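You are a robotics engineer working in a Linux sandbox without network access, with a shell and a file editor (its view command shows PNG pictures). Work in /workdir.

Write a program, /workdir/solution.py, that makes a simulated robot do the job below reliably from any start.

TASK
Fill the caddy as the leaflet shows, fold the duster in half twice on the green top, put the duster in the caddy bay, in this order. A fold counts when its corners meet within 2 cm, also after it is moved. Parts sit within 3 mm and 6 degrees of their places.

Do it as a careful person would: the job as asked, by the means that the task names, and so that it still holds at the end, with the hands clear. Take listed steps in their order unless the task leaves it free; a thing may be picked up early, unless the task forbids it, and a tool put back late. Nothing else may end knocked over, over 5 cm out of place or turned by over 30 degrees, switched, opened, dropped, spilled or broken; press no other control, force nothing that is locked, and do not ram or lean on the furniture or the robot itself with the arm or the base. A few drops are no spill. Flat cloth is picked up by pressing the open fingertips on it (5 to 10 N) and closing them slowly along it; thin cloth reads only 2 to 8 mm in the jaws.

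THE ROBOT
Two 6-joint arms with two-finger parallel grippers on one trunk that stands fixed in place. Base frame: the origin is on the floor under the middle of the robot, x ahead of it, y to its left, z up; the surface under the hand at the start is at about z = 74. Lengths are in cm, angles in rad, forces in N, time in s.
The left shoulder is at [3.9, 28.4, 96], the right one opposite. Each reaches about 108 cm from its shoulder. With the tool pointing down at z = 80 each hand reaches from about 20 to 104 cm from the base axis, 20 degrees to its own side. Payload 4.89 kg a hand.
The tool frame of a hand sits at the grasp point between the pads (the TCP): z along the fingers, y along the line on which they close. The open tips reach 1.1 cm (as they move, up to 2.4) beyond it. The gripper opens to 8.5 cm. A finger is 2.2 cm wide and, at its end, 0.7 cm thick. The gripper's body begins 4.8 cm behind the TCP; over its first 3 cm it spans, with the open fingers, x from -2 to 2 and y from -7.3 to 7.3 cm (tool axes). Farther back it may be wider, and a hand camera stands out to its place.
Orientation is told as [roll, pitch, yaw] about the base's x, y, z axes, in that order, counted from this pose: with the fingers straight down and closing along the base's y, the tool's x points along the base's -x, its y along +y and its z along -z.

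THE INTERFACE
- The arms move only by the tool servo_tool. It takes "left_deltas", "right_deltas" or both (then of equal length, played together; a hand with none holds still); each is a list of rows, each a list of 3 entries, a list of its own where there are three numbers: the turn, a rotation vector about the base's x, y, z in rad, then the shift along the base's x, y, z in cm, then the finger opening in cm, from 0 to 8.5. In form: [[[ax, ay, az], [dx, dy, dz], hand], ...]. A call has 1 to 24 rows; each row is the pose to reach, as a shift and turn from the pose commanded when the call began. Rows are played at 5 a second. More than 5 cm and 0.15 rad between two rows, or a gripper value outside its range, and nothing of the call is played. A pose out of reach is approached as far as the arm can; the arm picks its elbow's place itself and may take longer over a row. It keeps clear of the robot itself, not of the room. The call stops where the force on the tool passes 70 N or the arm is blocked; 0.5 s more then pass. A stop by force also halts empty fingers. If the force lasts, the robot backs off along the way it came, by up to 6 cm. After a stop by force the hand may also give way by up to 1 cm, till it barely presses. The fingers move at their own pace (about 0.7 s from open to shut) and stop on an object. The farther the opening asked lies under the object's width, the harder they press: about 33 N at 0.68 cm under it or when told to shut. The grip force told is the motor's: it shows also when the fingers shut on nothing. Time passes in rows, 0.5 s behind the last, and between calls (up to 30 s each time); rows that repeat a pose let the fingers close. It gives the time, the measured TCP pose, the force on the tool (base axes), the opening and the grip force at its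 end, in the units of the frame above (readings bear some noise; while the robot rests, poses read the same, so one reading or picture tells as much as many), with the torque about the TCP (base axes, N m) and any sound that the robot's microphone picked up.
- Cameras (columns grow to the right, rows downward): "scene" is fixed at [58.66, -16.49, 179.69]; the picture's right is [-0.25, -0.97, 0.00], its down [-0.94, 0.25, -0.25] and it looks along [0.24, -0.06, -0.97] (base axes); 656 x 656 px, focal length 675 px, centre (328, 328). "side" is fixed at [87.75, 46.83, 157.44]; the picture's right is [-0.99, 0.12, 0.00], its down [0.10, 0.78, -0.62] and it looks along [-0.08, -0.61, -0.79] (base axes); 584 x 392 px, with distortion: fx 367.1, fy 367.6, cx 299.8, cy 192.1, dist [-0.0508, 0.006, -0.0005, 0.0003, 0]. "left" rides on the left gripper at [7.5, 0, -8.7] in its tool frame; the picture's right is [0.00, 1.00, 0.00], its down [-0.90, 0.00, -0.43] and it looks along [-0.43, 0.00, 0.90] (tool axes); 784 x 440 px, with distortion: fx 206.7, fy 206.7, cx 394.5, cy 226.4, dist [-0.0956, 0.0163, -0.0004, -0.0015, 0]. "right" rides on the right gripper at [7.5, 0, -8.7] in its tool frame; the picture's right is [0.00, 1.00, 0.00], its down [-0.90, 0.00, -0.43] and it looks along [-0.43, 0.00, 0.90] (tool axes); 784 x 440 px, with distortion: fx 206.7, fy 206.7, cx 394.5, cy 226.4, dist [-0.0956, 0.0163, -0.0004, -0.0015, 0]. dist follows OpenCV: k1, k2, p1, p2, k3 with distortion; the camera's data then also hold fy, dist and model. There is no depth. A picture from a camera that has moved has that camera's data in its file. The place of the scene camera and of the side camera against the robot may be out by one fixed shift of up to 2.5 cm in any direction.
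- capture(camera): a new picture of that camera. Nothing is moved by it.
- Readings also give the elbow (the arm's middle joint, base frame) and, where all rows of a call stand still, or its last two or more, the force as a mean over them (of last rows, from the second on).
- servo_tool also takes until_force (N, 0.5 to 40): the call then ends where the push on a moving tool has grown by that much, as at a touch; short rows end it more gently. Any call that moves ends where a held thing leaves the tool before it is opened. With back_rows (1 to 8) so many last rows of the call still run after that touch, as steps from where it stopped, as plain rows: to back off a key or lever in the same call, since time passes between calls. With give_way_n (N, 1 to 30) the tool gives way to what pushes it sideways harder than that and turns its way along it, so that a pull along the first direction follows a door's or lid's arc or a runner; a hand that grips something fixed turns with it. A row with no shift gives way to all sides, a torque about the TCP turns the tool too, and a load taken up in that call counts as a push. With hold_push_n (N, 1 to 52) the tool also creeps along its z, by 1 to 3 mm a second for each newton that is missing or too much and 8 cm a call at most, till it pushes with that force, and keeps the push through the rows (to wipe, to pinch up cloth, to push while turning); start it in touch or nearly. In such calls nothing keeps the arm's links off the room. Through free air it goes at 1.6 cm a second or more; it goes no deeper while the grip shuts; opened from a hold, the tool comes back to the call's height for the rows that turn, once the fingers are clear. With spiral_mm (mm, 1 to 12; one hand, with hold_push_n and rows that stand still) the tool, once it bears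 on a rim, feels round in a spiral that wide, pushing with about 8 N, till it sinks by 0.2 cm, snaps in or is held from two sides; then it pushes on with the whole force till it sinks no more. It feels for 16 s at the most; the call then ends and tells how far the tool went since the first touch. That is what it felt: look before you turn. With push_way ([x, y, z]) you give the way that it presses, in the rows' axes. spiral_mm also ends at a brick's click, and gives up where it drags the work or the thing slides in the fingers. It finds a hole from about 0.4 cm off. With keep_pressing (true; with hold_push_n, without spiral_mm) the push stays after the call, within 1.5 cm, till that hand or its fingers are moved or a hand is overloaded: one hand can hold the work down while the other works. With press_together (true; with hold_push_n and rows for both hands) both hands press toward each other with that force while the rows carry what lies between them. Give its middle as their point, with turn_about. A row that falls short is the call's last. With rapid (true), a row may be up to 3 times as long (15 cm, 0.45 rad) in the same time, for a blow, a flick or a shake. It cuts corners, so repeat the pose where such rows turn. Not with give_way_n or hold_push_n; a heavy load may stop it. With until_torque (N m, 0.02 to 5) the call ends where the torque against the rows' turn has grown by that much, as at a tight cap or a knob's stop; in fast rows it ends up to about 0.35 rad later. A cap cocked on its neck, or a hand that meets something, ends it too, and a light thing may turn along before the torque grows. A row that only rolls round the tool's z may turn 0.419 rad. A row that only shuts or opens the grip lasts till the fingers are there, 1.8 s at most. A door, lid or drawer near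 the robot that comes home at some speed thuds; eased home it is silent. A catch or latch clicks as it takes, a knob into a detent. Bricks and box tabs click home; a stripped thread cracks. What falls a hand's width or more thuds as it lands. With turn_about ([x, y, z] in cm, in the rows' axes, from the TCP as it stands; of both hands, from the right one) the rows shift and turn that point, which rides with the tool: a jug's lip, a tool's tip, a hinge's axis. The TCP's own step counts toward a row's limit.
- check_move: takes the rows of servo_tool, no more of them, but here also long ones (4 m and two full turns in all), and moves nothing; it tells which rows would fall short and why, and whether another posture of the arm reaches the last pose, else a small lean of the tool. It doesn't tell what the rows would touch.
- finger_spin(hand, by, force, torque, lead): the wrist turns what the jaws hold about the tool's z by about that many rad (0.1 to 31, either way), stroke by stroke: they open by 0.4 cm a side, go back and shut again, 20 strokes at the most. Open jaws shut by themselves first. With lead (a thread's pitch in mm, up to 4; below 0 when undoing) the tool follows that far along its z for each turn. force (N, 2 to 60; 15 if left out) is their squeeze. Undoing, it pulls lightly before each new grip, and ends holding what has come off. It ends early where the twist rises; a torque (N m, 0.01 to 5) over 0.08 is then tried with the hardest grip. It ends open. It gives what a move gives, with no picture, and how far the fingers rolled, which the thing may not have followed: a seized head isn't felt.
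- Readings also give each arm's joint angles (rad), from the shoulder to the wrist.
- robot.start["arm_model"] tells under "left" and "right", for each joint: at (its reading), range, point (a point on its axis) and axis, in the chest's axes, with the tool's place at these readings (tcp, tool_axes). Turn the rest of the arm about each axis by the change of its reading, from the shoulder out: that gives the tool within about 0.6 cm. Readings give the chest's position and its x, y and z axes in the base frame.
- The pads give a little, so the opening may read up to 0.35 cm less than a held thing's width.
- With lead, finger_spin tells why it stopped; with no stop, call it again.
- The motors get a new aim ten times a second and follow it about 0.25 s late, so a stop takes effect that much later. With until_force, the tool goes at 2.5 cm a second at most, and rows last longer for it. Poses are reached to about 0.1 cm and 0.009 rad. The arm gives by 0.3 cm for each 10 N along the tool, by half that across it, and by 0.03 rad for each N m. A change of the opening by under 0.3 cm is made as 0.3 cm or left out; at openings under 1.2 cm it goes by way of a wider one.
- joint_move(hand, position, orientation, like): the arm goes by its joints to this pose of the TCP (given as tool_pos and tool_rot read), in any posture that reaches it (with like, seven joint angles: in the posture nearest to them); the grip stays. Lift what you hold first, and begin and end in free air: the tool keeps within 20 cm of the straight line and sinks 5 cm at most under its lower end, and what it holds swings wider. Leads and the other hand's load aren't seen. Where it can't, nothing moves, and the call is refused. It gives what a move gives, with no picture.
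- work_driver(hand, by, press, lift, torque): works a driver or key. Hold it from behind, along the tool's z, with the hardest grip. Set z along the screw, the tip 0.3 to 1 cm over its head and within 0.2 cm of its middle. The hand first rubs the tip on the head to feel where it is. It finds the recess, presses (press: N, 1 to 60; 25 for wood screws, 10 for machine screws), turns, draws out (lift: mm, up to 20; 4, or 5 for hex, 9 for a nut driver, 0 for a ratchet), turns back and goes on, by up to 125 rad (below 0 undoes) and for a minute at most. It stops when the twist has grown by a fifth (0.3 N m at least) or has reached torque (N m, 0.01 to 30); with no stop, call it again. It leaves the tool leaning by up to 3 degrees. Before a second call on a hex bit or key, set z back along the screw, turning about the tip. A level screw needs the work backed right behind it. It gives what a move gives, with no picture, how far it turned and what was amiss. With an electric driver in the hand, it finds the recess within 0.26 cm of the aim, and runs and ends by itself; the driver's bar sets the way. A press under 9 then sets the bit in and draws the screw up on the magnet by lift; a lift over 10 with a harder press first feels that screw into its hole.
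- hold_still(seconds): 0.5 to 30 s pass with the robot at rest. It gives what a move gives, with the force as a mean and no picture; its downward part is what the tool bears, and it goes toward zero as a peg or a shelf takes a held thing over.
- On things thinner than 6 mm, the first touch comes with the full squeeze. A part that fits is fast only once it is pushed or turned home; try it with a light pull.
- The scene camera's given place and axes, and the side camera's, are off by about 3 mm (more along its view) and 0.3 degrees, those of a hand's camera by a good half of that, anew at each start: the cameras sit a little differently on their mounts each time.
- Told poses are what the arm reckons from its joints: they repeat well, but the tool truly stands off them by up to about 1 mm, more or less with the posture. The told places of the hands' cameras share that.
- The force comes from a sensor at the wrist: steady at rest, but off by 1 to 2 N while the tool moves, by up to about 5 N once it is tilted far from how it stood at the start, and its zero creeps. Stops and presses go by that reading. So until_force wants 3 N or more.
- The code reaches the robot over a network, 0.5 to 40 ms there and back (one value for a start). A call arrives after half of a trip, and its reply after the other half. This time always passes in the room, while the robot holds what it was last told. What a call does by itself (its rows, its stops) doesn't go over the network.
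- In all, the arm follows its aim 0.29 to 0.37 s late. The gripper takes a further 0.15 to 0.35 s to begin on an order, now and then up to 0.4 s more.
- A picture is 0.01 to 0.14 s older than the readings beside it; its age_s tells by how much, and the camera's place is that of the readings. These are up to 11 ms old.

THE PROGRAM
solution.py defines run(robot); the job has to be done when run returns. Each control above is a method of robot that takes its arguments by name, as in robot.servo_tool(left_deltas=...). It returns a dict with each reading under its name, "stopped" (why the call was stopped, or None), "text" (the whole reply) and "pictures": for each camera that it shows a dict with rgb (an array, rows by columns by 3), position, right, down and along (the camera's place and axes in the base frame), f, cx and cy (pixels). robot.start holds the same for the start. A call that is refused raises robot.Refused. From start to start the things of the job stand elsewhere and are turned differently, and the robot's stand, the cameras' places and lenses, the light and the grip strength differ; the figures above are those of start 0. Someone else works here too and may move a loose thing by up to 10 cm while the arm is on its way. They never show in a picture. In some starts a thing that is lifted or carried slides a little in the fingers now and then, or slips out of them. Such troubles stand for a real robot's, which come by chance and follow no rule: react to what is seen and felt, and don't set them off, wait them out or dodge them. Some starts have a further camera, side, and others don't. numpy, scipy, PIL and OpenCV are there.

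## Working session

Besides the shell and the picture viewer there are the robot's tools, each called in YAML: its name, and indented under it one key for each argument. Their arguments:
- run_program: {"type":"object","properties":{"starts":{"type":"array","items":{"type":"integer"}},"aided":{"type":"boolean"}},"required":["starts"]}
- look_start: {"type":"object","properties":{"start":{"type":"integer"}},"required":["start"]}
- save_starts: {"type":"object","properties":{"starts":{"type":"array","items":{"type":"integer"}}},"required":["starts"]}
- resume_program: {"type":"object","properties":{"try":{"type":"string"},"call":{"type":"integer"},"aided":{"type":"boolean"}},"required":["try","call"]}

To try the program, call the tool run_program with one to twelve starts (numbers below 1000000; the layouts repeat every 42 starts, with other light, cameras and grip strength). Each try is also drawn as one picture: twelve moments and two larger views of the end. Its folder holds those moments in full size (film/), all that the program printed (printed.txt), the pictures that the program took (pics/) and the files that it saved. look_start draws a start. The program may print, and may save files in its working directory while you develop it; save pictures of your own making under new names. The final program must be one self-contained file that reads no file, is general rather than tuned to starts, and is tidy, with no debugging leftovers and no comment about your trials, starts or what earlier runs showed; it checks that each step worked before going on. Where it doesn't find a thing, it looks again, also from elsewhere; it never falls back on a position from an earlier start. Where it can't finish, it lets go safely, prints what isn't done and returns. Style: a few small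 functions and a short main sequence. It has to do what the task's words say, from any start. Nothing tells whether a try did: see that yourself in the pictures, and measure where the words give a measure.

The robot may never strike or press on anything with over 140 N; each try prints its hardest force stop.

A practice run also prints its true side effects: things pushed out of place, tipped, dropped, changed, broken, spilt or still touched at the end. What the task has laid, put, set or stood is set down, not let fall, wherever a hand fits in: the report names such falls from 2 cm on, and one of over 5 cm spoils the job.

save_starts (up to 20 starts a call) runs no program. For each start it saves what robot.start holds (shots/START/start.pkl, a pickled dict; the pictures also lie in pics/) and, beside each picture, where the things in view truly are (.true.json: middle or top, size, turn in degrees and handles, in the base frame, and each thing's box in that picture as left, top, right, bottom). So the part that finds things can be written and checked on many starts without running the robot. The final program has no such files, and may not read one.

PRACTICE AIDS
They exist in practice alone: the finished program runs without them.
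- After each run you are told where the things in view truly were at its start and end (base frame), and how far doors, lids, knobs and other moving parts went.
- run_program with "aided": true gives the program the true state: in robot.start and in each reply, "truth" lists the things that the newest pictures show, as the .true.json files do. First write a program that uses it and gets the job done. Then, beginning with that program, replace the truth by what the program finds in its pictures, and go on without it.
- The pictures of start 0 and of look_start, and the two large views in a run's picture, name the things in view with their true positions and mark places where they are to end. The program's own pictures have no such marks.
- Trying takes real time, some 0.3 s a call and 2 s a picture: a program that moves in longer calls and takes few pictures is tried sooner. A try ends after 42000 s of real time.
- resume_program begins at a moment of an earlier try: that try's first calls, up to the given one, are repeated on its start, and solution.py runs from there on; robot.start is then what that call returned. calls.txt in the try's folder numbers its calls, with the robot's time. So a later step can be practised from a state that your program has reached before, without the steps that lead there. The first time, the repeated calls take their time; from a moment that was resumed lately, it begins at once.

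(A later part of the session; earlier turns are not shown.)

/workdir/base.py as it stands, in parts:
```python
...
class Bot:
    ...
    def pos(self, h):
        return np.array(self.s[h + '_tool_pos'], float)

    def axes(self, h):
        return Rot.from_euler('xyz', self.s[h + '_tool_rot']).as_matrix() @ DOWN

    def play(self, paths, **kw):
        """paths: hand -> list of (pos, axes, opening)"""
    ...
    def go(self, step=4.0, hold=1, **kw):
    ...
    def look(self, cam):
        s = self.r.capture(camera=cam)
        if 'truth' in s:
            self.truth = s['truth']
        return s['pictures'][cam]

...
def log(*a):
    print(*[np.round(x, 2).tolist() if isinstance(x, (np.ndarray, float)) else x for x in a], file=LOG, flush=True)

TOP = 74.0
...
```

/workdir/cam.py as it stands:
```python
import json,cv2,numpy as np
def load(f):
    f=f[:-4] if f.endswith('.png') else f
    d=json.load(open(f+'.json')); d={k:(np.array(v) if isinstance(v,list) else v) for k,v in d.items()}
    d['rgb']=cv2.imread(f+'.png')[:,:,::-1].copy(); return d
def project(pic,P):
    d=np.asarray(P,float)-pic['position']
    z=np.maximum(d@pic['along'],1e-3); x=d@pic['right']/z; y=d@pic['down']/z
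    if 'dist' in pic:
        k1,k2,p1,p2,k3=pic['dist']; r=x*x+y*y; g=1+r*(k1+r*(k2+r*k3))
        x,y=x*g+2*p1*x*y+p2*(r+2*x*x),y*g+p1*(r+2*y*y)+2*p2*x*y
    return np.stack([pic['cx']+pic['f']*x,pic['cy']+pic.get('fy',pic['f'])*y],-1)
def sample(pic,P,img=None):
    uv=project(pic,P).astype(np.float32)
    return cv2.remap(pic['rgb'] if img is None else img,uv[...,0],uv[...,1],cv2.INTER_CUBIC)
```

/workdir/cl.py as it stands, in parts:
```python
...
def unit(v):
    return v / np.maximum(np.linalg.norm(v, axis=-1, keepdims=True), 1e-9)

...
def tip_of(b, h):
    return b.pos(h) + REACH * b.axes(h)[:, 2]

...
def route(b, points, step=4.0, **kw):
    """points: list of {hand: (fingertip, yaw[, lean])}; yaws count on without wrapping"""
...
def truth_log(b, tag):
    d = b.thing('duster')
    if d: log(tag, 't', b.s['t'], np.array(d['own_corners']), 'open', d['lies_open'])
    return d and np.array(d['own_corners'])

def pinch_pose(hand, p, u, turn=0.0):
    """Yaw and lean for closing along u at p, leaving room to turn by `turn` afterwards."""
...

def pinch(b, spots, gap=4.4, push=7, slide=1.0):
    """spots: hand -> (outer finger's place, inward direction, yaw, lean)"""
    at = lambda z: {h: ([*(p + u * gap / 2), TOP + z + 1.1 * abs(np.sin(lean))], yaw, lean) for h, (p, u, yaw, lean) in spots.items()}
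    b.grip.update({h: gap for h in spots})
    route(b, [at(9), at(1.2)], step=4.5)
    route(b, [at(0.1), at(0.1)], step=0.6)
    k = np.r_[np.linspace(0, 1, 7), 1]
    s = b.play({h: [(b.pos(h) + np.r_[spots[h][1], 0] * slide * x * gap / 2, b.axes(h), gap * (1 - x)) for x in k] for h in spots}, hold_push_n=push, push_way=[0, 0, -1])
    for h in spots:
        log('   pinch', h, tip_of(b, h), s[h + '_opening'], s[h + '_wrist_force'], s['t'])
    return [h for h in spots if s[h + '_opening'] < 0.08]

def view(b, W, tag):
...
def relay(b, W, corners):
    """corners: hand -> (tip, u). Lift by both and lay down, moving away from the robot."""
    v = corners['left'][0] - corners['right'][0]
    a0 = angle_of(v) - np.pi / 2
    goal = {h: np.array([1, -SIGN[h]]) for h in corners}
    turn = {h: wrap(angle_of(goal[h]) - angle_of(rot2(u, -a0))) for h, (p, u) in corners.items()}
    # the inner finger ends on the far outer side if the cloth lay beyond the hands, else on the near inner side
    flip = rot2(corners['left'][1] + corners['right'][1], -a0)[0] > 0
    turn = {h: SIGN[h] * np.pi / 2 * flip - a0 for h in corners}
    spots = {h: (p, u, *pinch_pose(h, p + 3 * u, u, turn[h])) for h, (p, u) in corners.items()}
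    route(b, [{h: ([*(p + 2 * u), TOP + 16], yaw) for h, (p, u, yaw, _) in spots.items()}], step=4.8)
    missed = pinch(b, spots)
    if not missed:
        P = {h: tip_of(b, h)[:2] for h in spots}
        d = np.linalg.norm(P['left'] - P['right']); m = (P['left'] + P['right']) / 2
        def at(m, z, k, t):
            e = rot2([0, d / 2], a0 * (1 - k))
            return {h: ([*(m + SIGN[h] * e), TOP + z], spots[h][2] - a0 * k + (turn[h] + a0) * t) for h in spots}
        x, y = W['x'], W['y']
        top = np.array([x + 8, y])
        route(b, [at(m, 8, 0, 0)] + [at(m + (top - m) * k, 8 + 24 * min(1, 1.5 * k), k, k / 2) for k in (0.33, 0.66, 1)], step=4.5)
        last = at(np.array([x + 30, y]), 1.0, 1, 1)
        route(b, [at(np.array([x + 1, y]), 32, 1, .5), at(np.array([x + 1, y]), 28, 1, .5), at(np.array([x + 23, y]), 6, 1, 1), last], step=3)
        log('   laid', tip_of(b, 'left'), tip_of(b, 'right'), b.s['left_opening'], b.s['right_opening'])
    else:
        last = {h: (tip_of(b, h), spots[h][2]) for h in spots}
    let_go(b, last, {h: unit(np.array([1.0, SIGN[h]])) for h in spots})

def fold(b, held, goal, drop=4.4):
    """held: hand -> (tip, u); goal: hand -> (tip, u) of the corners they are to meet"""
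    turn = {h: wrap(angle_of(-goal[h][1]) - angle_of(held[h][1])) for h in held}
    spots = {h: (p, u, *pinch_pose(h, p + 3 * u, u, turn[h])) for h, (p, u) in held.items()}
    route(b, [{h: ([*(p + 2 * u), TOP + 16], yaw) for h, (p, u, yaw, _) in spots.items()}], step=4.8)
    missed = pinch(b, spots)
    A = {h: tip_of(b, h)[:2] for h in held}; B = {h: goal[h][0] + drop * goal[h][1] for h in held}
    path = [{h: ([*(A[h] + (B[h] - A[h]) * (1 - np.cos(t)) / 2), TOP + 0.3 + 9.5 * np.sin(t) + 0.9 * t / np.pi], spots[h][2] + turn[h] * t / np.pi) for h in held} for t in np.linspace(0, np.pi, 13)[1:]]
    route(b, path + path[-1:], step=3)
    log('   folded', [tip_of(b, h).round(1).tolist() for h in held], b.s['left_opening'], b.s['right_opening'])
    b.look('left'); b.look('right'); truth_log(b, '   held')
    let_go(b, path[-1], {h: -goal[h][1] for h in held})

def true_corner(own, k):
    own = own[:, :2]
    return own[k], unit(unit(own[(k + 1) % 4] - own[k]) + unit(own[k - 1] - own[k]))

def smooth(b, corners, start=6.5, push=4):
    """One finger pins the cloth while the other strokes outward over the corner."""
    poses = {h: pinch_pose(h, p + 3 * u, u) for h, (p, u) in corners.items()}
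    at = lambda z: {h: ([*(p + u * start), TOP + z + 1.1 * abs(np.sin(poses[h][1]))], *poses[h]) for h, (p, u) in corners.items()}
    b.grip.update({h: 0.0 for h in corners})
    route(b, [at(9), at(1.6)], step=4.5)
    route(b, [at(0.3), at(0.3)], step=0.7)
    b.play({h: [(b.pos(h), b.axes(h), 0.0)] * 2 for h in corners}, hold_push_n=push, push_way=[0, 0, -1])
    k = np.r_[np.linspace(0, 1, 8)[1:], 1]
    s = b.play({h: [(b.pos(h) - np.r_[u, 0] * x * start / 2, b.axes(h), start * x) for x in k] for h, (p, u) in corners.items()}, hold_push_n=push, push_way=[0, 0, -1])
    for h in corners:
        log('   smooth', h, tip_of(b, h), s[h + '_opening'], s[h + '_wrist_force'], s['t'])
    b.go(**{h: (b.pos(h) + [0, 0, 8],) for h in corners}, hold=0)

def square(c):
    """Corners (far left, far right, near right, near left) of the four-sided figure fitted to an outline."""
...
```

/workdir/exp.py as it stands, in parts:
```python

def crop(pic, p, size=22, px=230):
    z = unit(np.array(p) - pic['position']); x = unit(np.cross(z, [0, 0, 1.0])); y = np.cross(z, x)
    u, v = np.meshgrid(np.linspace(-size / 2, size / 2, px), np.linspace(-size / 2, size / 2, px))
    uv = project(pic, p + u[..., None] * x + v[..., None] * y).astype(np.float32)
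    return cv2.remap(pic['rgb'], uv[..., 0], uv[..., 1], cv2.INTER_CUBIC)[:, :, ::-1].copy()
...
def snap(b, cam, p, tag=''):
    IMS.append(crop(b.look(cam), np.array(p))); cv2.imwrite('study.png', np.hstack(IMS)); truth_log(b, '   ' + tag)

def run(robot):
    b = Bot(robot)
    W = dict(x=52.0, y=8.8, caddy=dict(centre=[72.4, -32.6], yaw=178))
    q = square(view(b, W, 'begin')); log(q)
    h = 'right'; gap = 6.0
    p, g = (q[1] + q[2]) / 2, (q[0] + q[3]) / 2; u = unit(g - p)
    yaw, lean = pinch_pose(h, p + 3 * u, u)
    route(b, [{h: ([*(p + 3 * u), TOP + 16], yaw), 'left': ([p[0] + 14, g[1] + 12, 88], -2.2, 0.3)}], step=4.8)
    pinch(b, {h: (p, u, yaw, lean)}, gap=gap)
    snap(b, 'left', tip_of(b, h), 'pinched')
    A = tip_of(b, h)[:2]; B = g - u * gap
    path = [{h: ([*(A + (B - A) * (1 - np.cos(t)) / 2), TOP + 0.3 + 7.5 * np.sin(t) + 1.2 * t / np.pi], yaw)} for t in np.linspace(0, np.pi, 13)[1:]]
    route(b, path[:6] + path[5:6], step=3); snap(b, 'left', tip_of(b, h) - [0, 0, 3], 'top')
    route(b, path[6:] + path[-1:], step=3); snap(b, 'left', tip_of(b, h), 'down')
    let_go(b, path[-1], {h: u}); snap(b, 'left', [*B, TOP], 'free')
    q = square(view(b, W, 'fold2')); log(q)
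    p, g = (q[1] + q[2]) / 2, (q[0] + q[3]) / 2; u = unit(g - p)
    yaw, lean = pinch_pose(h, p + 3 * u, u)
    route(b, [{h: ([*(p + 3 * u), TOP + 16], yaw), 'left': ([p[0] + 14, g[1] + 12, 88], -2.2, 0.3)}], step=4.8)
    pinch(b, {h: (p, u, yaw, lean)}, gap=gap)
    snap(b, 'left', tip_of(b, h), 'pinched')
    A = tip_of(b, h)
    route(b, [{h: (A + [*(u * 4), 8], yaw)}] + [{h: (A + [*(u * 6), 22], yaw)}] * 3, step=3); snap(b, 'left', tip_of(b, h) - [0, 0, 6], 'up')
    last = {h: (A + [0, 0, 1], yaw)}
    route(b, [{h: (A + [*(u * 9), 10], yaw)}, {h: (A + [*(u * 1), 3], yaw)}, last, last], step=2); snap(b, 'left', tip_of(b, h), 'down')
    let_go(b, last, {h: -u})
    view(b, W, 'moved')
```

resume_program:
  try: "013_start6"
  call: 190
  aided: true

```text
start 6: the program ran to its end; ended at 390 s after 29 calls; force stops 0; side effects: none; picture: runs/014_start6/film.png
truly, at the start (base frame, cm): caddy middle [72.4, -32.6, 75.1], turned 178.0 degrees; cyan ink pot middle [84.9, 3.5, 76.1], turned -32.0 degrees; magenta ink pot middle [75.4, -8.6, 76.1], turned 79.0 degrees; yellow ink pot middle [61.7, 8.7, 76.1], turned -135.0 degrees; black ink pot middle [57.2, -2.5, 76.1], turned 173.0 degrees; stand magnifier middle [70.8, 2.4, 76.4], turned -96.0 degrees; dropper bottle middle [92.8, -16.3, 77.5], turned -34.0 degrees; small dabber middle [69.3, 13.7, 76.6], turned -75.0 degrees; round proof stamp middle [84.5, 11.2, 76.5], turned -95.0 degrees; marking crayon middle [88.4, -3.8, 76.3], turned -116.0 degrees; duster middle [69.0, 43.5, 75.9], its own corners [[72.8, 42.4, 74.1], [76.6, 39.2, 76.4], [66.3, 50.0, 74.1], [68.5, 53.0, 74.1]], 23% lying open; green top top [87.0, 10.0, 74.0], turned -90.0 degrees; caddy bay top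 [72.1, -38.7, 74.8], turned 178.0 degrees
truly, at the end (base frame, cm): caddy middle [72.4, -32.6, 75.1], turned 178.0 degrees; cyan ink pot middle [80.5, -25.7, 76.9], turned -28.0 degrees; magenta ink pot middle [75.3, -25.5, 76.9], turned 79.0 degrees; yellow ink pot middle [70.0, -25.3, 76.9], turned -135.0 degrees; black ink pot middle [64.8, -25.1, 76.9], turned 173.0 degrees; stand magnifier middle [81.2, -19.4, 77.2], turned -96.0 degrees; dropper bottle middle [76.4, -19.3, 78.3], turned -34.0 degrees; small dabber middle [72.6, -19.1, 77.4], turned -75.0 degrees; round proof stamp middle [64.5, -18.8, 77.3], turned -95.0 degrees; marking crayon middle [68.9, -19.0, 77.1], turned -116.0 degrees; duster middle [62.2, 21.9, 75.2], its own corners [[56.6, 27.7, 74.1], [57.5, 17.2, 75.8], [57.6, 18.2, 76.6], [56.8, 25.1, 74.1]], 19% lying open; green top top [87.0, 10.0, 74.0], turned -90.0 degrees; caddy bay top [72.1, -38.7, 74.8], turned 178.0 degrees; leaflet middle [111.1, 3.1, 87.3], turned -89.0 degrees
```

```bash
cd /workdir; cat > st.py <<'E'
import sys,cv2,numpy as np
a=cv2.imread('v/m.png'); b=cv2.imread(sys.argv[1]+'/study.png'); w=max(a.shape[1],b.shape[1])
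cv2.imwrite('v/m.png',np.vstack([cv2.copyMakeBorder(x,0,0,0,w-x.shape[1],0) for x in (a,b)]))
E
cat runs/014_start6/log.txt | cut -c1-250; RES=0.16 python showv.py runs/014_start6; python st.py runs/014_start6
```

```text
begin t 346.0 [[54.7, 24.7, 74.8], [56.9, -4.1, 74.4], [57.0, -4.7, 74.4], [57.7, 22.9, 74.1]] open 0.52
[[69.01, 26.09], [71.46, -3.25], [57.2, -4.92], [54.6, 25.29]]
   pinch right [63.99, 1.92, 74.24] 0.29 [1.2, -0.8, 8.1] 355.3
   pinched t 355.3 [[54.7, 24.2, 74.8], [60.5, -2.5, 75.2], [60.0, -3.4, 75.4], [57.7, 22.4, 74.1]] open 0.46
   top t 357.4 [[54.7, 24.4, 74.8], [59.7, 6.4, 82.7], [59.0, 5.5, 81.0], [57.7, 22.5, 74.1]] open 0.31
   down t 359.5 [[54.5, 24.7, 75.3], [58.8, 15.5, 76.0], [58.2, 14.4, 75.8], [57.6, 22.8, 74.1]] open 0.24
   free t 362.7 [[54.5, 24.6, 75.2], [57.4, 14.6, 75.6], [58.1, 14.4, 75.9], [57.6, 22.8, 74.1]] open 0.24
fold2 t 367.1 [[54.5, 24.6, 75.2], [57.4, 14.6, 75.6], [58.1, 14.4, 75.9], [57.6, 22.8, 74.1]] open 0.24
[[68.65, 26.48], [70.35, 13.72], [55.14, 11.71], [54.53, 25.28]]
   pinch right [62.3, 18.67, 74.5] 0.6 [1.3, -1.5, 6.7] 376.4
   pinched t 376.4 [[53.6, 27.1, 74.7], [59.4, 17.3, 75.0], [59.9, 18.5, 76.2], [56.9, 25.7, 74.1]] open 0.21
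   up t 379.1 [[56.2, 24.4, 81.9], [58.8, 23.4, 96.5], [57.6, 24.3, 97.2], [58.7, 21.1, 83.1]] open 0.11
   down t 383.0 [[56.7, 27.8, 74.1], [59.3, 17.4, 76.0], [58.0, 18.0, 76.3], [57.0, 25.0, 74.1]] open 0.17
moved t 390.3 [[56.6, 27.7, 74.1], [57.5, 17.2, 75.8], [57.6, 18.2, 76.6], [56.8, 25.1, 74.1]] open 0.19
```

View /workdir/v/m.png

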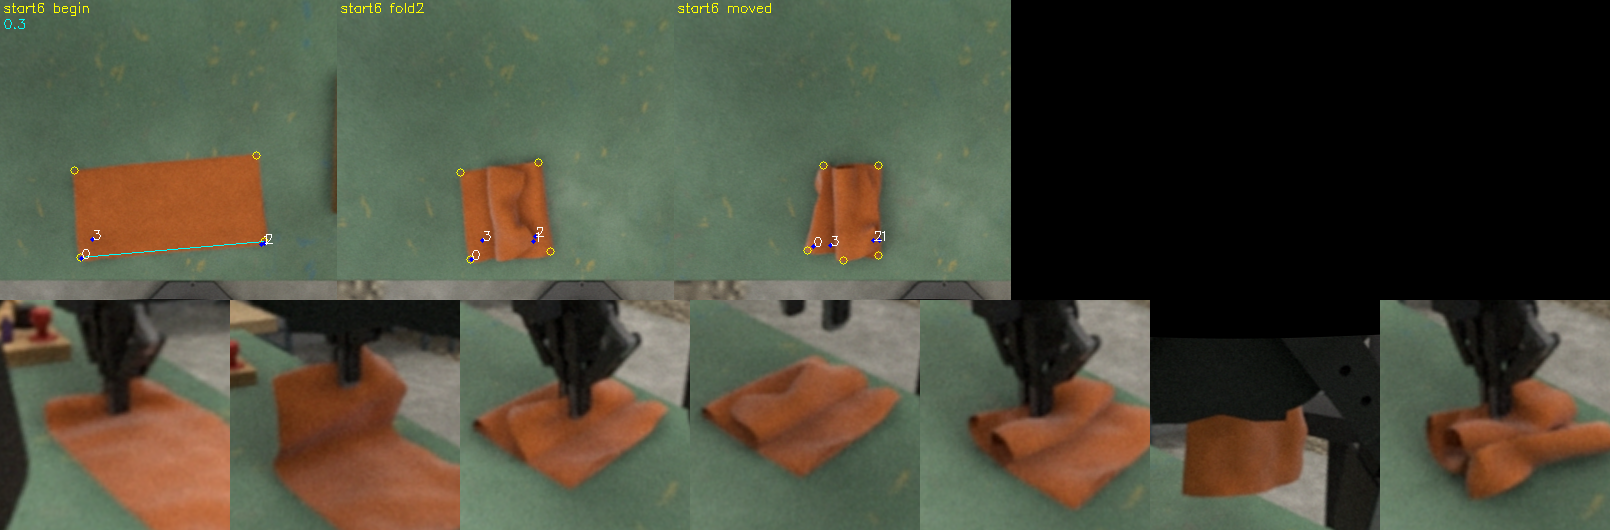

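```bash
cd /workdir; python - <<'E'
s=open('exp.py').read()
a=s.index("def run")
open('snap.py','w').write(s[:a].replace("size=22, px=230","size=26, px=200"))
open('exp.py','w').write('''
def run(robot):
    b = Bot(robot)
    W = dict(x=52.0, y=8.8, caddy=dict(centre=[72.4, -32.6], yaw=178))
    q = square(view(b, W, 'begin')); log(q)
    h = 'right'; gap = 6.0
    p, g = (q[1] + q[2]) / 2, (q[0] + q[3]) / 2; u = unit(g - p); m = (p + g) / 2
    yaw, lean = pinch_pose(h, m, u)
    route(b, [{h: ([*m, TOP + 16], yaw), 'left': ([m[0] + 22, m[1] + 16, 86], -2.3, 0.5)}], step=4.8)
    pinch(b, {h: (m - u * gap / 2, u, yaw, lean)}, gap=gap, slide=0)
    snap(b, 'left', tip_of(b, h), 'pinched')
    A = tip_of(b, h)
    route(b, [{h: (A + [0, 0, 15], yaw)}] * 3, step=2); snap(b, 'left', tip_of(b, h) - [0, 0, 6], 'up')
    at = lambda d, z, roll: {h: ([*(m - u * d), TOP + z], yaw, 0, roll)}
    route(b, [at(-6, 15, 0), at(-6, 12.5, 0), at(0, 10.5, 0.3), at(0, 10.5, 0.3)], step=2); snap(b, 'left', tip_of(b, h) - [0, 0, 6], 'touch')
    last = at(13, 1.8, 0.8)
    route(b, [at(9, 4.5, 0.7), last, last], step=2); snap(b, 'left', tip_of(b, h), 'down')
    b.go(right=(None, None, 2.5), hold=2)
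    route(b, [at(17, 5.5, 0.8), at(17, 15, 0.5)], step=2); snap(b, 'left', [*(m - u * 7), TOP], 'free')
    q = square(view(b, W, 'fold2')); log(q)
''')
E
cat base.py fill.py cl.py snap.py exp.py > solution.py; cat > rep.sh <<'E'
#!/bin/bash
cd /workdir; d=$(ls -d runs/* | tail -1); cut -c1-${C:-200} $d/log.txt; cat $d/printed.txt | tail -8 | cut -c1-200; RES=${RES:-0.2} python showv.py $d; [ -f $d/study.png ] && python st.py $d; tail -1 $d/calls.txt
E
chmod +x rep.sh
```

```text
(no output)
```

resume_program:
  try: "013_start6"
  call: 190
  aided: true

```text
start 6: the program ran to its end; ended at 381 s after 18 calls; force stops 0; side effects: none; picture: runs/015_start6/film.png
truly, at the start (base frame, cm): caddy middle [72.4, -32.6, 75.1], turned 178.0 degrees; cyan ink pot middle [84.9, 3.5, 76.1], turned -32.0 degrees; magenta ink pot middle [75.4, -8.6, 76.1], turned 79.0 degrees; yellow ink pot middle [61.7, 8.7, 76.1], turned -135.0 degrees; black ink pot middle [57.2, -2.5, 76.1], turned 173.0 degrees; stand magnifier middle [70.8, 2.4, 76.4], turned -96.0 degrees; dropper bottle middle [92.8, -16.3, 77.5], turned -34.0 degrees; small dabber middle [69.3, 13.7, 76.6], turned -75.0 degrees; round proof stamp middle [84.5, 11.2, 76.5], turned -95.0 degrees; marking crayon middle [88.4, -3.8, 76.3], turned -116.0 degrees; duster middle [69.0, 43.5, 75.9], its own corners [[72.8, 42.4, 74.1], [76.6, 39.2, 76.4], [66.3, 50.0, 74.1], [68.5, 53.0, 74.1]], 23% lying open; green top top [87.0, 10.0, 74.0], turned -90.0 degrees; caddy bay top [72.1, -38.7, 74.8], turned 178.0 degrees
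truly, at the end (base frame, cm): caddy middle [72.4, -32.6, 75.1], turned 178.0 degrees; cyan ink pot middle [80.5, -25.7, 76.9], turned -28.0 degrees; magenta ink pot middle [75.3, -25.5, 76.9], turned 79.0 degrees; yellow ink pot middle [70.0, -25.3, 76.9], turned -135.0 degrees; black ink pot middle [64.8, -25.1, 76.9], turned 173.0 degrees; stand magnifier middle [81.2, -19.4, 77.2], turned -96.0 degrees; dropper bottle middle [76.4, -19.3, 78.3], turned -34.0 degrees; small dabber middle [72.6, -19.1, 77.4], turned -75.0 degrees; round proof stamp middle [64.5, -18.8, 77.3], turned -95.0 degrees; marking crayon middle [68.9, -19.0, 77.1], turned -116.0 degrees; duster middle [64.7, 4.2, 74.7], its own corners [[57.3, 10.3, 74.1], [58.3, 10.1, 74.1], [60.0, 12.6, 74.1], [64.4, 12.0, 74.1]], 30% lying open; green top top [87.0, 10.0, 74.0], turned -90.0 degrees; caddy bay top [72.1, -38.7, 74.8], turned 178.0 degrees; leaflet middle [111.1, 3.1, 87.3], turned -89.0 degrees
```

```bash
cd /workdir; ./rep.sh
```

```text
begin t 346.0 [[54.7, 24.7, 74.8], [56.9, -4.1, 74.4], [57.0, -4.7, 74.4], [57.7, 22.9, 74.1]] open 0.52
[[69.03, 26.05], [71.46, -3.3], [57.26, -4.87], [54.59, 25.3]]
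   pinch right [63.1, 10.81, 74.26] 0.29 [0.3, 0.7, 5.9] 364.1
   pinched t 364.1 [[55.9, 23.1, 74.7], [58.6, -2.7, 74.4], [58.8, -3.2, 74.4], [58.7, 21.5, 74.1]] open 0.43
   up t 366.8 [[58.0, 9.8, 75.8], [58.6, 7.0, 75.6], [60.6, 6.4, 74.1], [65.1, 13.6, 74.1]] open 0.14
   touch t 369.8 [[57.8, 16.1, 74.1], [58.1, 13.3, 74.1], [60.0, 12.2, 74.2], [63.8, 16.6, 74.5]] open 0.18
   down t 372.5 [[57.2, 10.1, 74.1], [58.2, 10.1, 74.1], [60.0, 12.6, 74.1], [64.4, 12.0, 74.1]] open 0.29
   free t 376.7 [[57.3, 10.3, 74.1], [58.3, 10.1, 74.1], [60.0, 12.6, 74.1], [64.4, 12.0, 74.1]] open 0.3
fold2 t 381.2 [[57.3, 10.3, 74.1], [58.3, 10.1, 74.1], [60.0, 12.6, 74.1], [64.4, 12.0, 74.1]] open 0.3
[[73.98, 12.13], [70.51, -4.93], [56.25, -4.23], [57.87, 12.5]]
208 381.3 s capture
```

View /workdir/v/m.png

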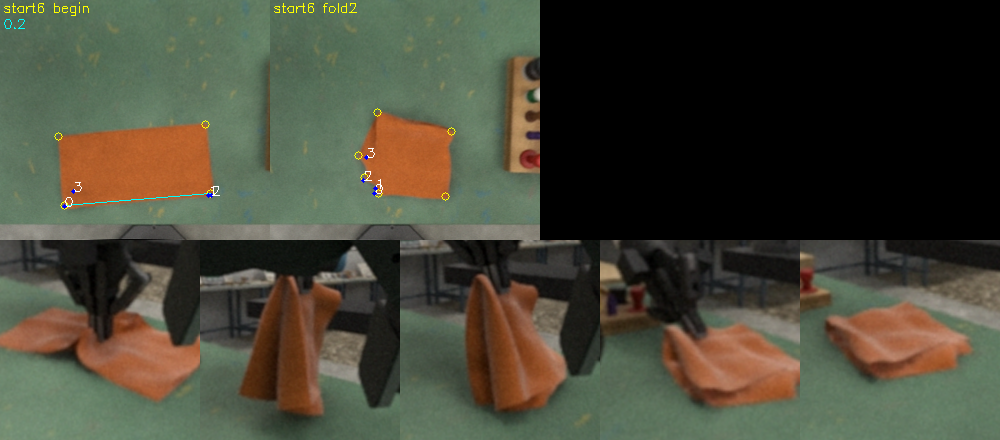

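```bash
cd /workdir; python - <<'E'
s=open('cl.py').read()
s=s.replace('''    route(b, [at(0.1), at(0.1)], step=0.6)
''','''    route(b, [at(0.3 - rise(gap))] * 2, step=0.7)
    b.play({h: [(b.pos(h), b.axes(h), gap)] * 3 for h in spots}, hold_push_n=push, push_way=[0, 0, -1])
    log('   press', [(tip_of(b, h)[2].round(2), b.s[h + '_wrist_force'][2]) for h in spots])
''').replace("def pinch(b,",'''def rise(gap):
    """How much shorter the fingers are when open."""
    return 5.67 - np.sqrt(32.5 - (gap / 2 - 0.6) ** 2)

def pinch(b,''')
open('cl.py','w').write(s)
s=open('exp.py').read()
s=s.replace("gap = 6.0","gap = 7.0").replace("slide=0)","slide=0, push=9)")
open('exp.py','w').write(s)
E
cat base.py fill.py cl.py snap.py exp.py > solution.py
```

```text
(no output)
```

resume_program:
  try: "013_start6"
  call: 190
  aided: true

```text
start 6: the program ran to its end; ended at 377 s after 19 calls; force stops 0; side effects: none; picture: runs/016_start6/film.png
truly, at the start (base frame, cm): caddy middle [72.4, -32.6, 75.1], turned 178.0 degrees; cyan ink pot middle [84.9, 3.5, 76.1], turned -32.0 degrees; magenta ink pot middle [75.4, -8.6, 76.1], turned 79.0 degrees; yellow ink pot middle [61.7, 8.7, 76.1], turned -135.0 degrees; black ink pot middle [57.2, -2.5, 76.1], turned 173.0 degrees; stand magnifier middle [70.8, 2.4, 76.4], turned -96.0 degrees; dropper bottle middle [92.8, -16.3, 77.5], turned -34.0 degrees; small dabber middle [69.3, 13.7, 76.6], turned -75.0 degrees; round proof stamp middle [84.5, 11.2, 76.5], turned -95.0 degrees; marking crayon middle [88.4, -3.8, 76.3], turned -116.0 degrees; duster middle [69.0, 43.5, 75.9], its own corners [[72.8, 42.4, 74.1], [76.6, 39.2, 76.4], [66.3, 50.0, 74.1], [68.5, 53.0, 74.1]], 23% lying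 open; green top top [87.0, 10.0, 74.0], turned -90.0 degrees; caddy bay top [72.1, -38.7, 74.8], turned 178.0 degrees
truly, at the end (base frame, cm): caddy middle [72.4, -32.6, 75.1], turned 178.0 degrees; cyan ink pot middle [80.5, -25.7, 76.9], turned -28.0 degrees; magenta ink pot middle [75.3, -25.5, 76.9], turned 79.0 degrees; yellow ink pot middle [70.0, -25.3, 76.9], turned -135.0 degrees; black ink pot middle [64.8, -25.1, 76.9], turned 173.0 degrees; stand magnifier middle [81.2, -19.4, 77.2], turned -96.0 degrees; dropper bottle middle [76.4, -19.3, 78.3], turned -34.0 degrees; small dabber middle [72.6, -19.1, 77.4], turned -75.0 degrees; round proof stamp middle [64.5, -18.8, 77.3], turned -95.0 degrees; marking crayon middle [68.9, -19.0, 77.1], turned -116.0 degrees; duster middle [64.3, 4.1, 75.3], its own corners [[55.2, 8.2, 74.1], [56.0, 4.9, 74.1], [63.1, -0.9, 74.3], [68.0, 13.8, 74.1]], 31% lying open; green top top [87.0, 10.0, 74.0], turned -90.0 degrees; caddy bay top [72.1, -38.7, 74.8], turned 178.0 degrees; leaflet middle [111.1, 3.1, 87.3], turned -89.0 degrees
```

```bash
cd /workdir; ./rep.sh
```

```text
begin t 346.0 [[54.7, 24.7, 74.8], [56.9, -4.1, 74.4], [57.0, -4.7, 74.4], [57.7, 22.9, 74.1]] open 0.52
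[[69.03, 26.05], [71.47, -3.3], [57.26, -4.87], [54.59, 25.3]]
   press [(np.float64(73.4), 10.6)]
   pinch right [63.15, 10.92, 74.23] 1.25 [0.2, 0.4, 9.7] 359.4
   pinched t 359.4 [[55.3, 22.4, 74.7], [57.2, -1.2, 74.4], [57.4, -2.3, 74.4], [58.2, 20.9, 74.1]] open 0.42
   up t 362.1 [[56.7, 12.5, 75.5], [56.5, 7.7, 77.8], [59.9, 1.4, 74.6], [63.7, 16.7, 74.1]] open 0.19
   touch t 365.0 [[56.8, 18.5, 74.1], [56.9, 13.9, 74.1], [62.0, 3.4, 74.6], [64.2, 19.0, 74.1]] open 0.22
   down t 368.4 [[55.3, 8.0, 74.1], [56.1, 4.8, 74.1], [63.0, -0.9, 74.1], [68.1, 13.6, 74.1]] open 0.29
   free t 372.6 [[55.2, 8.2, 74.1], [56.0, 4.9, 74.1], [63.1, -0.9, 74.3], [68.0, 13.8, 74.1]] open 0.31
fold2 t 377.2 [[55.2, 8.2, 74.1], [56.0, 4.9, 74.1], [63.1, -0.9, 74.3], [68.0, 13.8, 74.1]] open 0.31
[[74.99, 20.39], [70.03, -1.4], [59.35, -9.07], [55.51, 7.04]]
209 377.2 s capture
```

View /workdir/v/m.png

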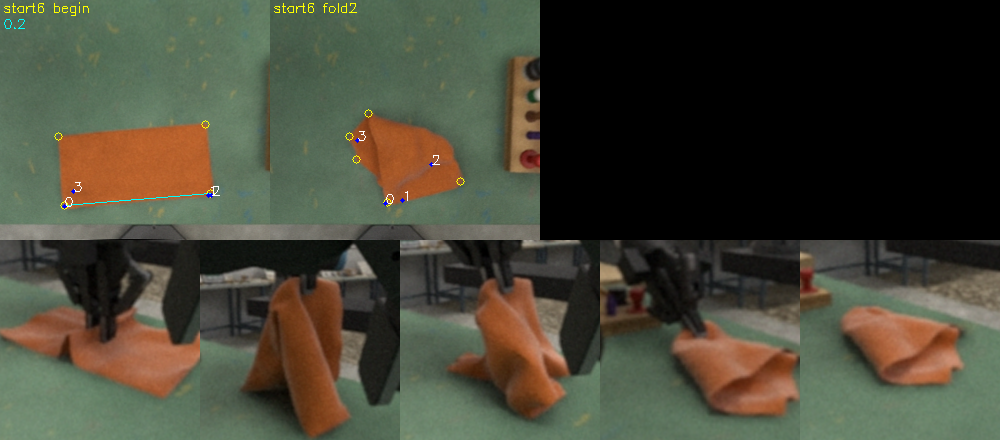

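```bash
cd /workdir; grep capture runs/013_start6/calls.txt | tail -6; python - <<'E'
s=open('cl.py').read()
s=s.replace('''        last = at(np.array([x + 30, y]), 1.0, 1, 1)
        route(b, [at(np.array([x + 1, y]), 32, 1, .5), at(np.array([x + 1, y]), 28, 1, .5), at(np.array([x + 23, y]), 6, 1, 1), last], step=3)
''','''        path = [at(np.array([x + dx, y]), z, 1, t) for dx, z, t in ((-5, 31, .5), (-5, 20, .5), (12, 12, .75), (25, 4.5, 1), (30, 0.8, 1))]
        last = path[-1]
        route(b, path, step=3)
''')
s=s.replace("(b.pos(h) - np.r_[u, 0] * x * start / 2, b.axes(h), start * x)","(b.pos(h) - np.r_[u * x * start / 2, rise(start * x)], b.axes(h), start * x)")
s=s.replace("    route(b, [at(0.3), at(0.3)], step=0.7)\n    b.play({h: [(b.pos(h), b.axes(h), 0.0)] * 2","    route(b, [at(0.3), at(0.3)], step=0.7)\n    b.play({h: [(b.pos(h), b.axes(h), 0.0)] * 3")
s=s.replace("log('   press', [(tip_of(b, h)[2].round(2), b.s[h + '_wrist_force'][2]) for h in spots])","log('   press', np.array([(tip_of(b, h)[2] + rise(gap), b.s[h + '_wrist_force'][2]) for h in spots]))")
s=s.replace("    b.look('left'); b.look('right'); truth_log(b, '   held')\n","    b.look(next(iter(held))); truth_log(b, '   held')\n")
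open('cl.py','w').write(s)
open('exp.py','w').write('''
def run(robot):
    b = Bot(robot)
    W = dict(x=52.0, y=8.8, caddy=dict(centre=[72.4, -32.6], yaw=178))
    q = square(view(b, W, 'begin'))
    relay(b, W, {'left': true_corner(q, 0), 'right': true_corner(q, 1)})
    q = square(view(b, W, 'flat'))
    held = {'left': true_corner(q, 0), 'right': true_corner(q, 1)}; goal = {'left': true_corner(q, 3), 'right': true_corner(q, 2)}
    fold(b, held, goal)
    q = square(view(b, W, 'fold1'))
    smooth(b, {'left': true_corner(q, 3), 'right': true_corner(q, 2)})
    q = square(view(b, W, 'smooth'))
    fold(b, {'left': true_corner(q, 3)}, {'left': true_corner(q, 2)})
    q = square(view(b, W, 'fold2'))
''')
E
cat base.py fill.py cl.py snap.py exp.py > solution.py
```

```text
165 300.9 s capture
172 312.4 s capture
178 326.3 s capture
179 326.3 s capture
183 334.0 s capture
190 344.9 s capture
```

resume_program:
  try: "013_start6"
  call: 172
  aided: true

```text
start 6: the program ran to its end; ended at 395 s after 43 calls; force stops 0; side effects: none; picture: runs/017_start6/film.png
truly, at the start (base frame, cm): caddy middle [72.4, -32.6, 75.1], turned 178.0 degrees; cyan ink pot middle [84.9, 3.5, 76.1], turned -32.0 degrees; magenta ink pot middle [75.4, -8.6, 76.1], turned 79.0 degrees; yellow ink pot middle [61.7, 8.7, 76.1], turned -135.0 degrees; black ink pot middle [57.2, -2.5, 76.1], turned 173.0 degrees; stand magnifier middle [70.8, 2.4, 76.4], turned -96.0 degrees; dropper bottle middle [92.8, -16.3, 77.5], turned -34.0 degrees; small dabber middle [69.3, 13.7, 76.6], turned -75.0 degrees; round proof stamp middle [84.5, 11.2, 76.5], turned -95.0 degrees; marking crayon middle [88.4, -3.8, 76.3], turned -116.0 degrees; duster middle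 [69.0, 43.5, 75.9], its own corners [[72.8, 42.4, 74.1], [76.6, 39.2, 76.4], [66.3, 50.0, 74.1], [68.5, 53.0, 74.1]], 23% lying open; green top top [87.0, 10.0, 74.0], turned -90.0 degrees; caddy bay top [72.1, -38.7, 74.8], turned 178.0 degrees
truly, at the end (base frame, cm): caddy middle [72.4, -32.6, 75.1], turned 178.0 degrees; cyan ink pot middle [80.5, -25.7, 76.9], turned -28.0 degrees; magenta ink pot middle [75.3, -25.5, 76.9], turned 79.0 degrees; yellow ink pot middle [70.0, -25.3, 76.9], turned -135.0 degrees; black ink pot middle [64.8, -25.1, 76.9], turned 173.0 degrees; stand magnifier middle [81.2, -19.4, 77.2], turned -96.0 degrees; dropper bottle middle [76.4, -19.3, 78.3], turned -34.0 degrees; small dabber middle [72.6, -19.1, 77.4], turned -75.0 degrees; round proof stamp middle [64.5, -18.8, 77.3], turned -95.0 degrees; marking crayon middle [68.9, -19.0, 77.1], turned -116.0 degrees; duster middle [56.4, 3.2, 74.5], its own corners [[50.6, -3.7, 75.6], [50.6, -4.8, 74.2], [50.2, -4.1, 74.2], [54.7, -1.4, 75.6]], 27% lying open; green top top [87.0, 10.0, 74.0], turned -90.0 degrees; caddy bay top [72.1, -38.7, 74.8], turned 178.0 degrees; leaflet middle [111.1, 3.1, 87.3], turned -89.0 degrees
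```

```bash
cd /workdir; RES=0.16 ./rep.sh
```

```text
begin t 313.5 [[87.3, 22.5, 75.1], [87.1, -5.8, 75.9], [58.7, -6.9, 74.7], [61.6, 20.6, 74.1]] open 1.0
   press [[74.13, 8.8], [74.11, 7.6]]
   pinch left [84.68, 19.74, 74.15] 0.17 [0.0, 0.7, 6.7] 323.4
   pinch right [84.85, -3.49, 74.18] 0.19 [0.8, -0.7, 6.2] 323.4
   laid [82.01, 20.41, 74.84] [81.99, -2.81, 74.81] 0.17 0.19
flat t 339.0 [[82.9, 21.7, 76.2], [82.9, -4.0, 75.8], [54.4, -5.0, 74.6], [54.9, 24.4, 74.1]] open 0.97
   press [[74.13, 8.4], [74.15, 8.8]]
   pinch left [79.57, 20.25, 74.16] 0.17 [1.3, 1.1, 8.0] 350.3
   pinch right [81.27, -2.23, 74.19] 0.17 [1.2, -0.8, 6.1] 350.3
   folded [[57.9, 21.1, 74.8], [57.3, -2.1, 74.9]] 0.17 0.17
   held t 354.4 [[58.1, 21.2, 76.2], [57.5, -2.3, 76.8], [52.8, -4.8, 74.7], [55.5, 24.3, 74.1]] open 0.5
fold1 t 362.1 [[55.3, 23.3, 74.2], [55.0, -4.5, 74.5], [52.8, -4.8, 74.6], [55.5, 24.4, 74.1]] open 0.52
   smooth left [57.19, 21.9, 73.62] 6.6 [0.2, -1.1, 3.5] 369.8
   smooth right [55.65, -3.06, 73.53] 6.55 [1.3, 0.7, 5.1] 369.8
smooth t 374.1 [[51.8, 25.4, 74.2], [50.5, -3.6, 74.3], [50.2, -2.8, 74.3], [52.7, 26.5, 74.1]] open 0.52
   press [[74.18, 7.7]]
   pinch left [54.86, 23.03, 74.25] 0.36 [-1.5, 0.6, 10.7] 384.9
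   folded [[53.5, -1.1, 74.8]] 0.36 8.52
   held t 389.0 [[53.2, -0.6, 74.9], [50.5, -5.1, 74.4], [50.1, -4.3, 74.4], [54.2, -1.7, 74.7]] open 0.26
fold2 t 394.7 [[50.6, -3.7, 75.6], [50.6, -4.8, 74.2], [50.2, -4.1, 74.2], [54.7, -1.4, 75.6]] open 0.27
215 394.7 s capture
```

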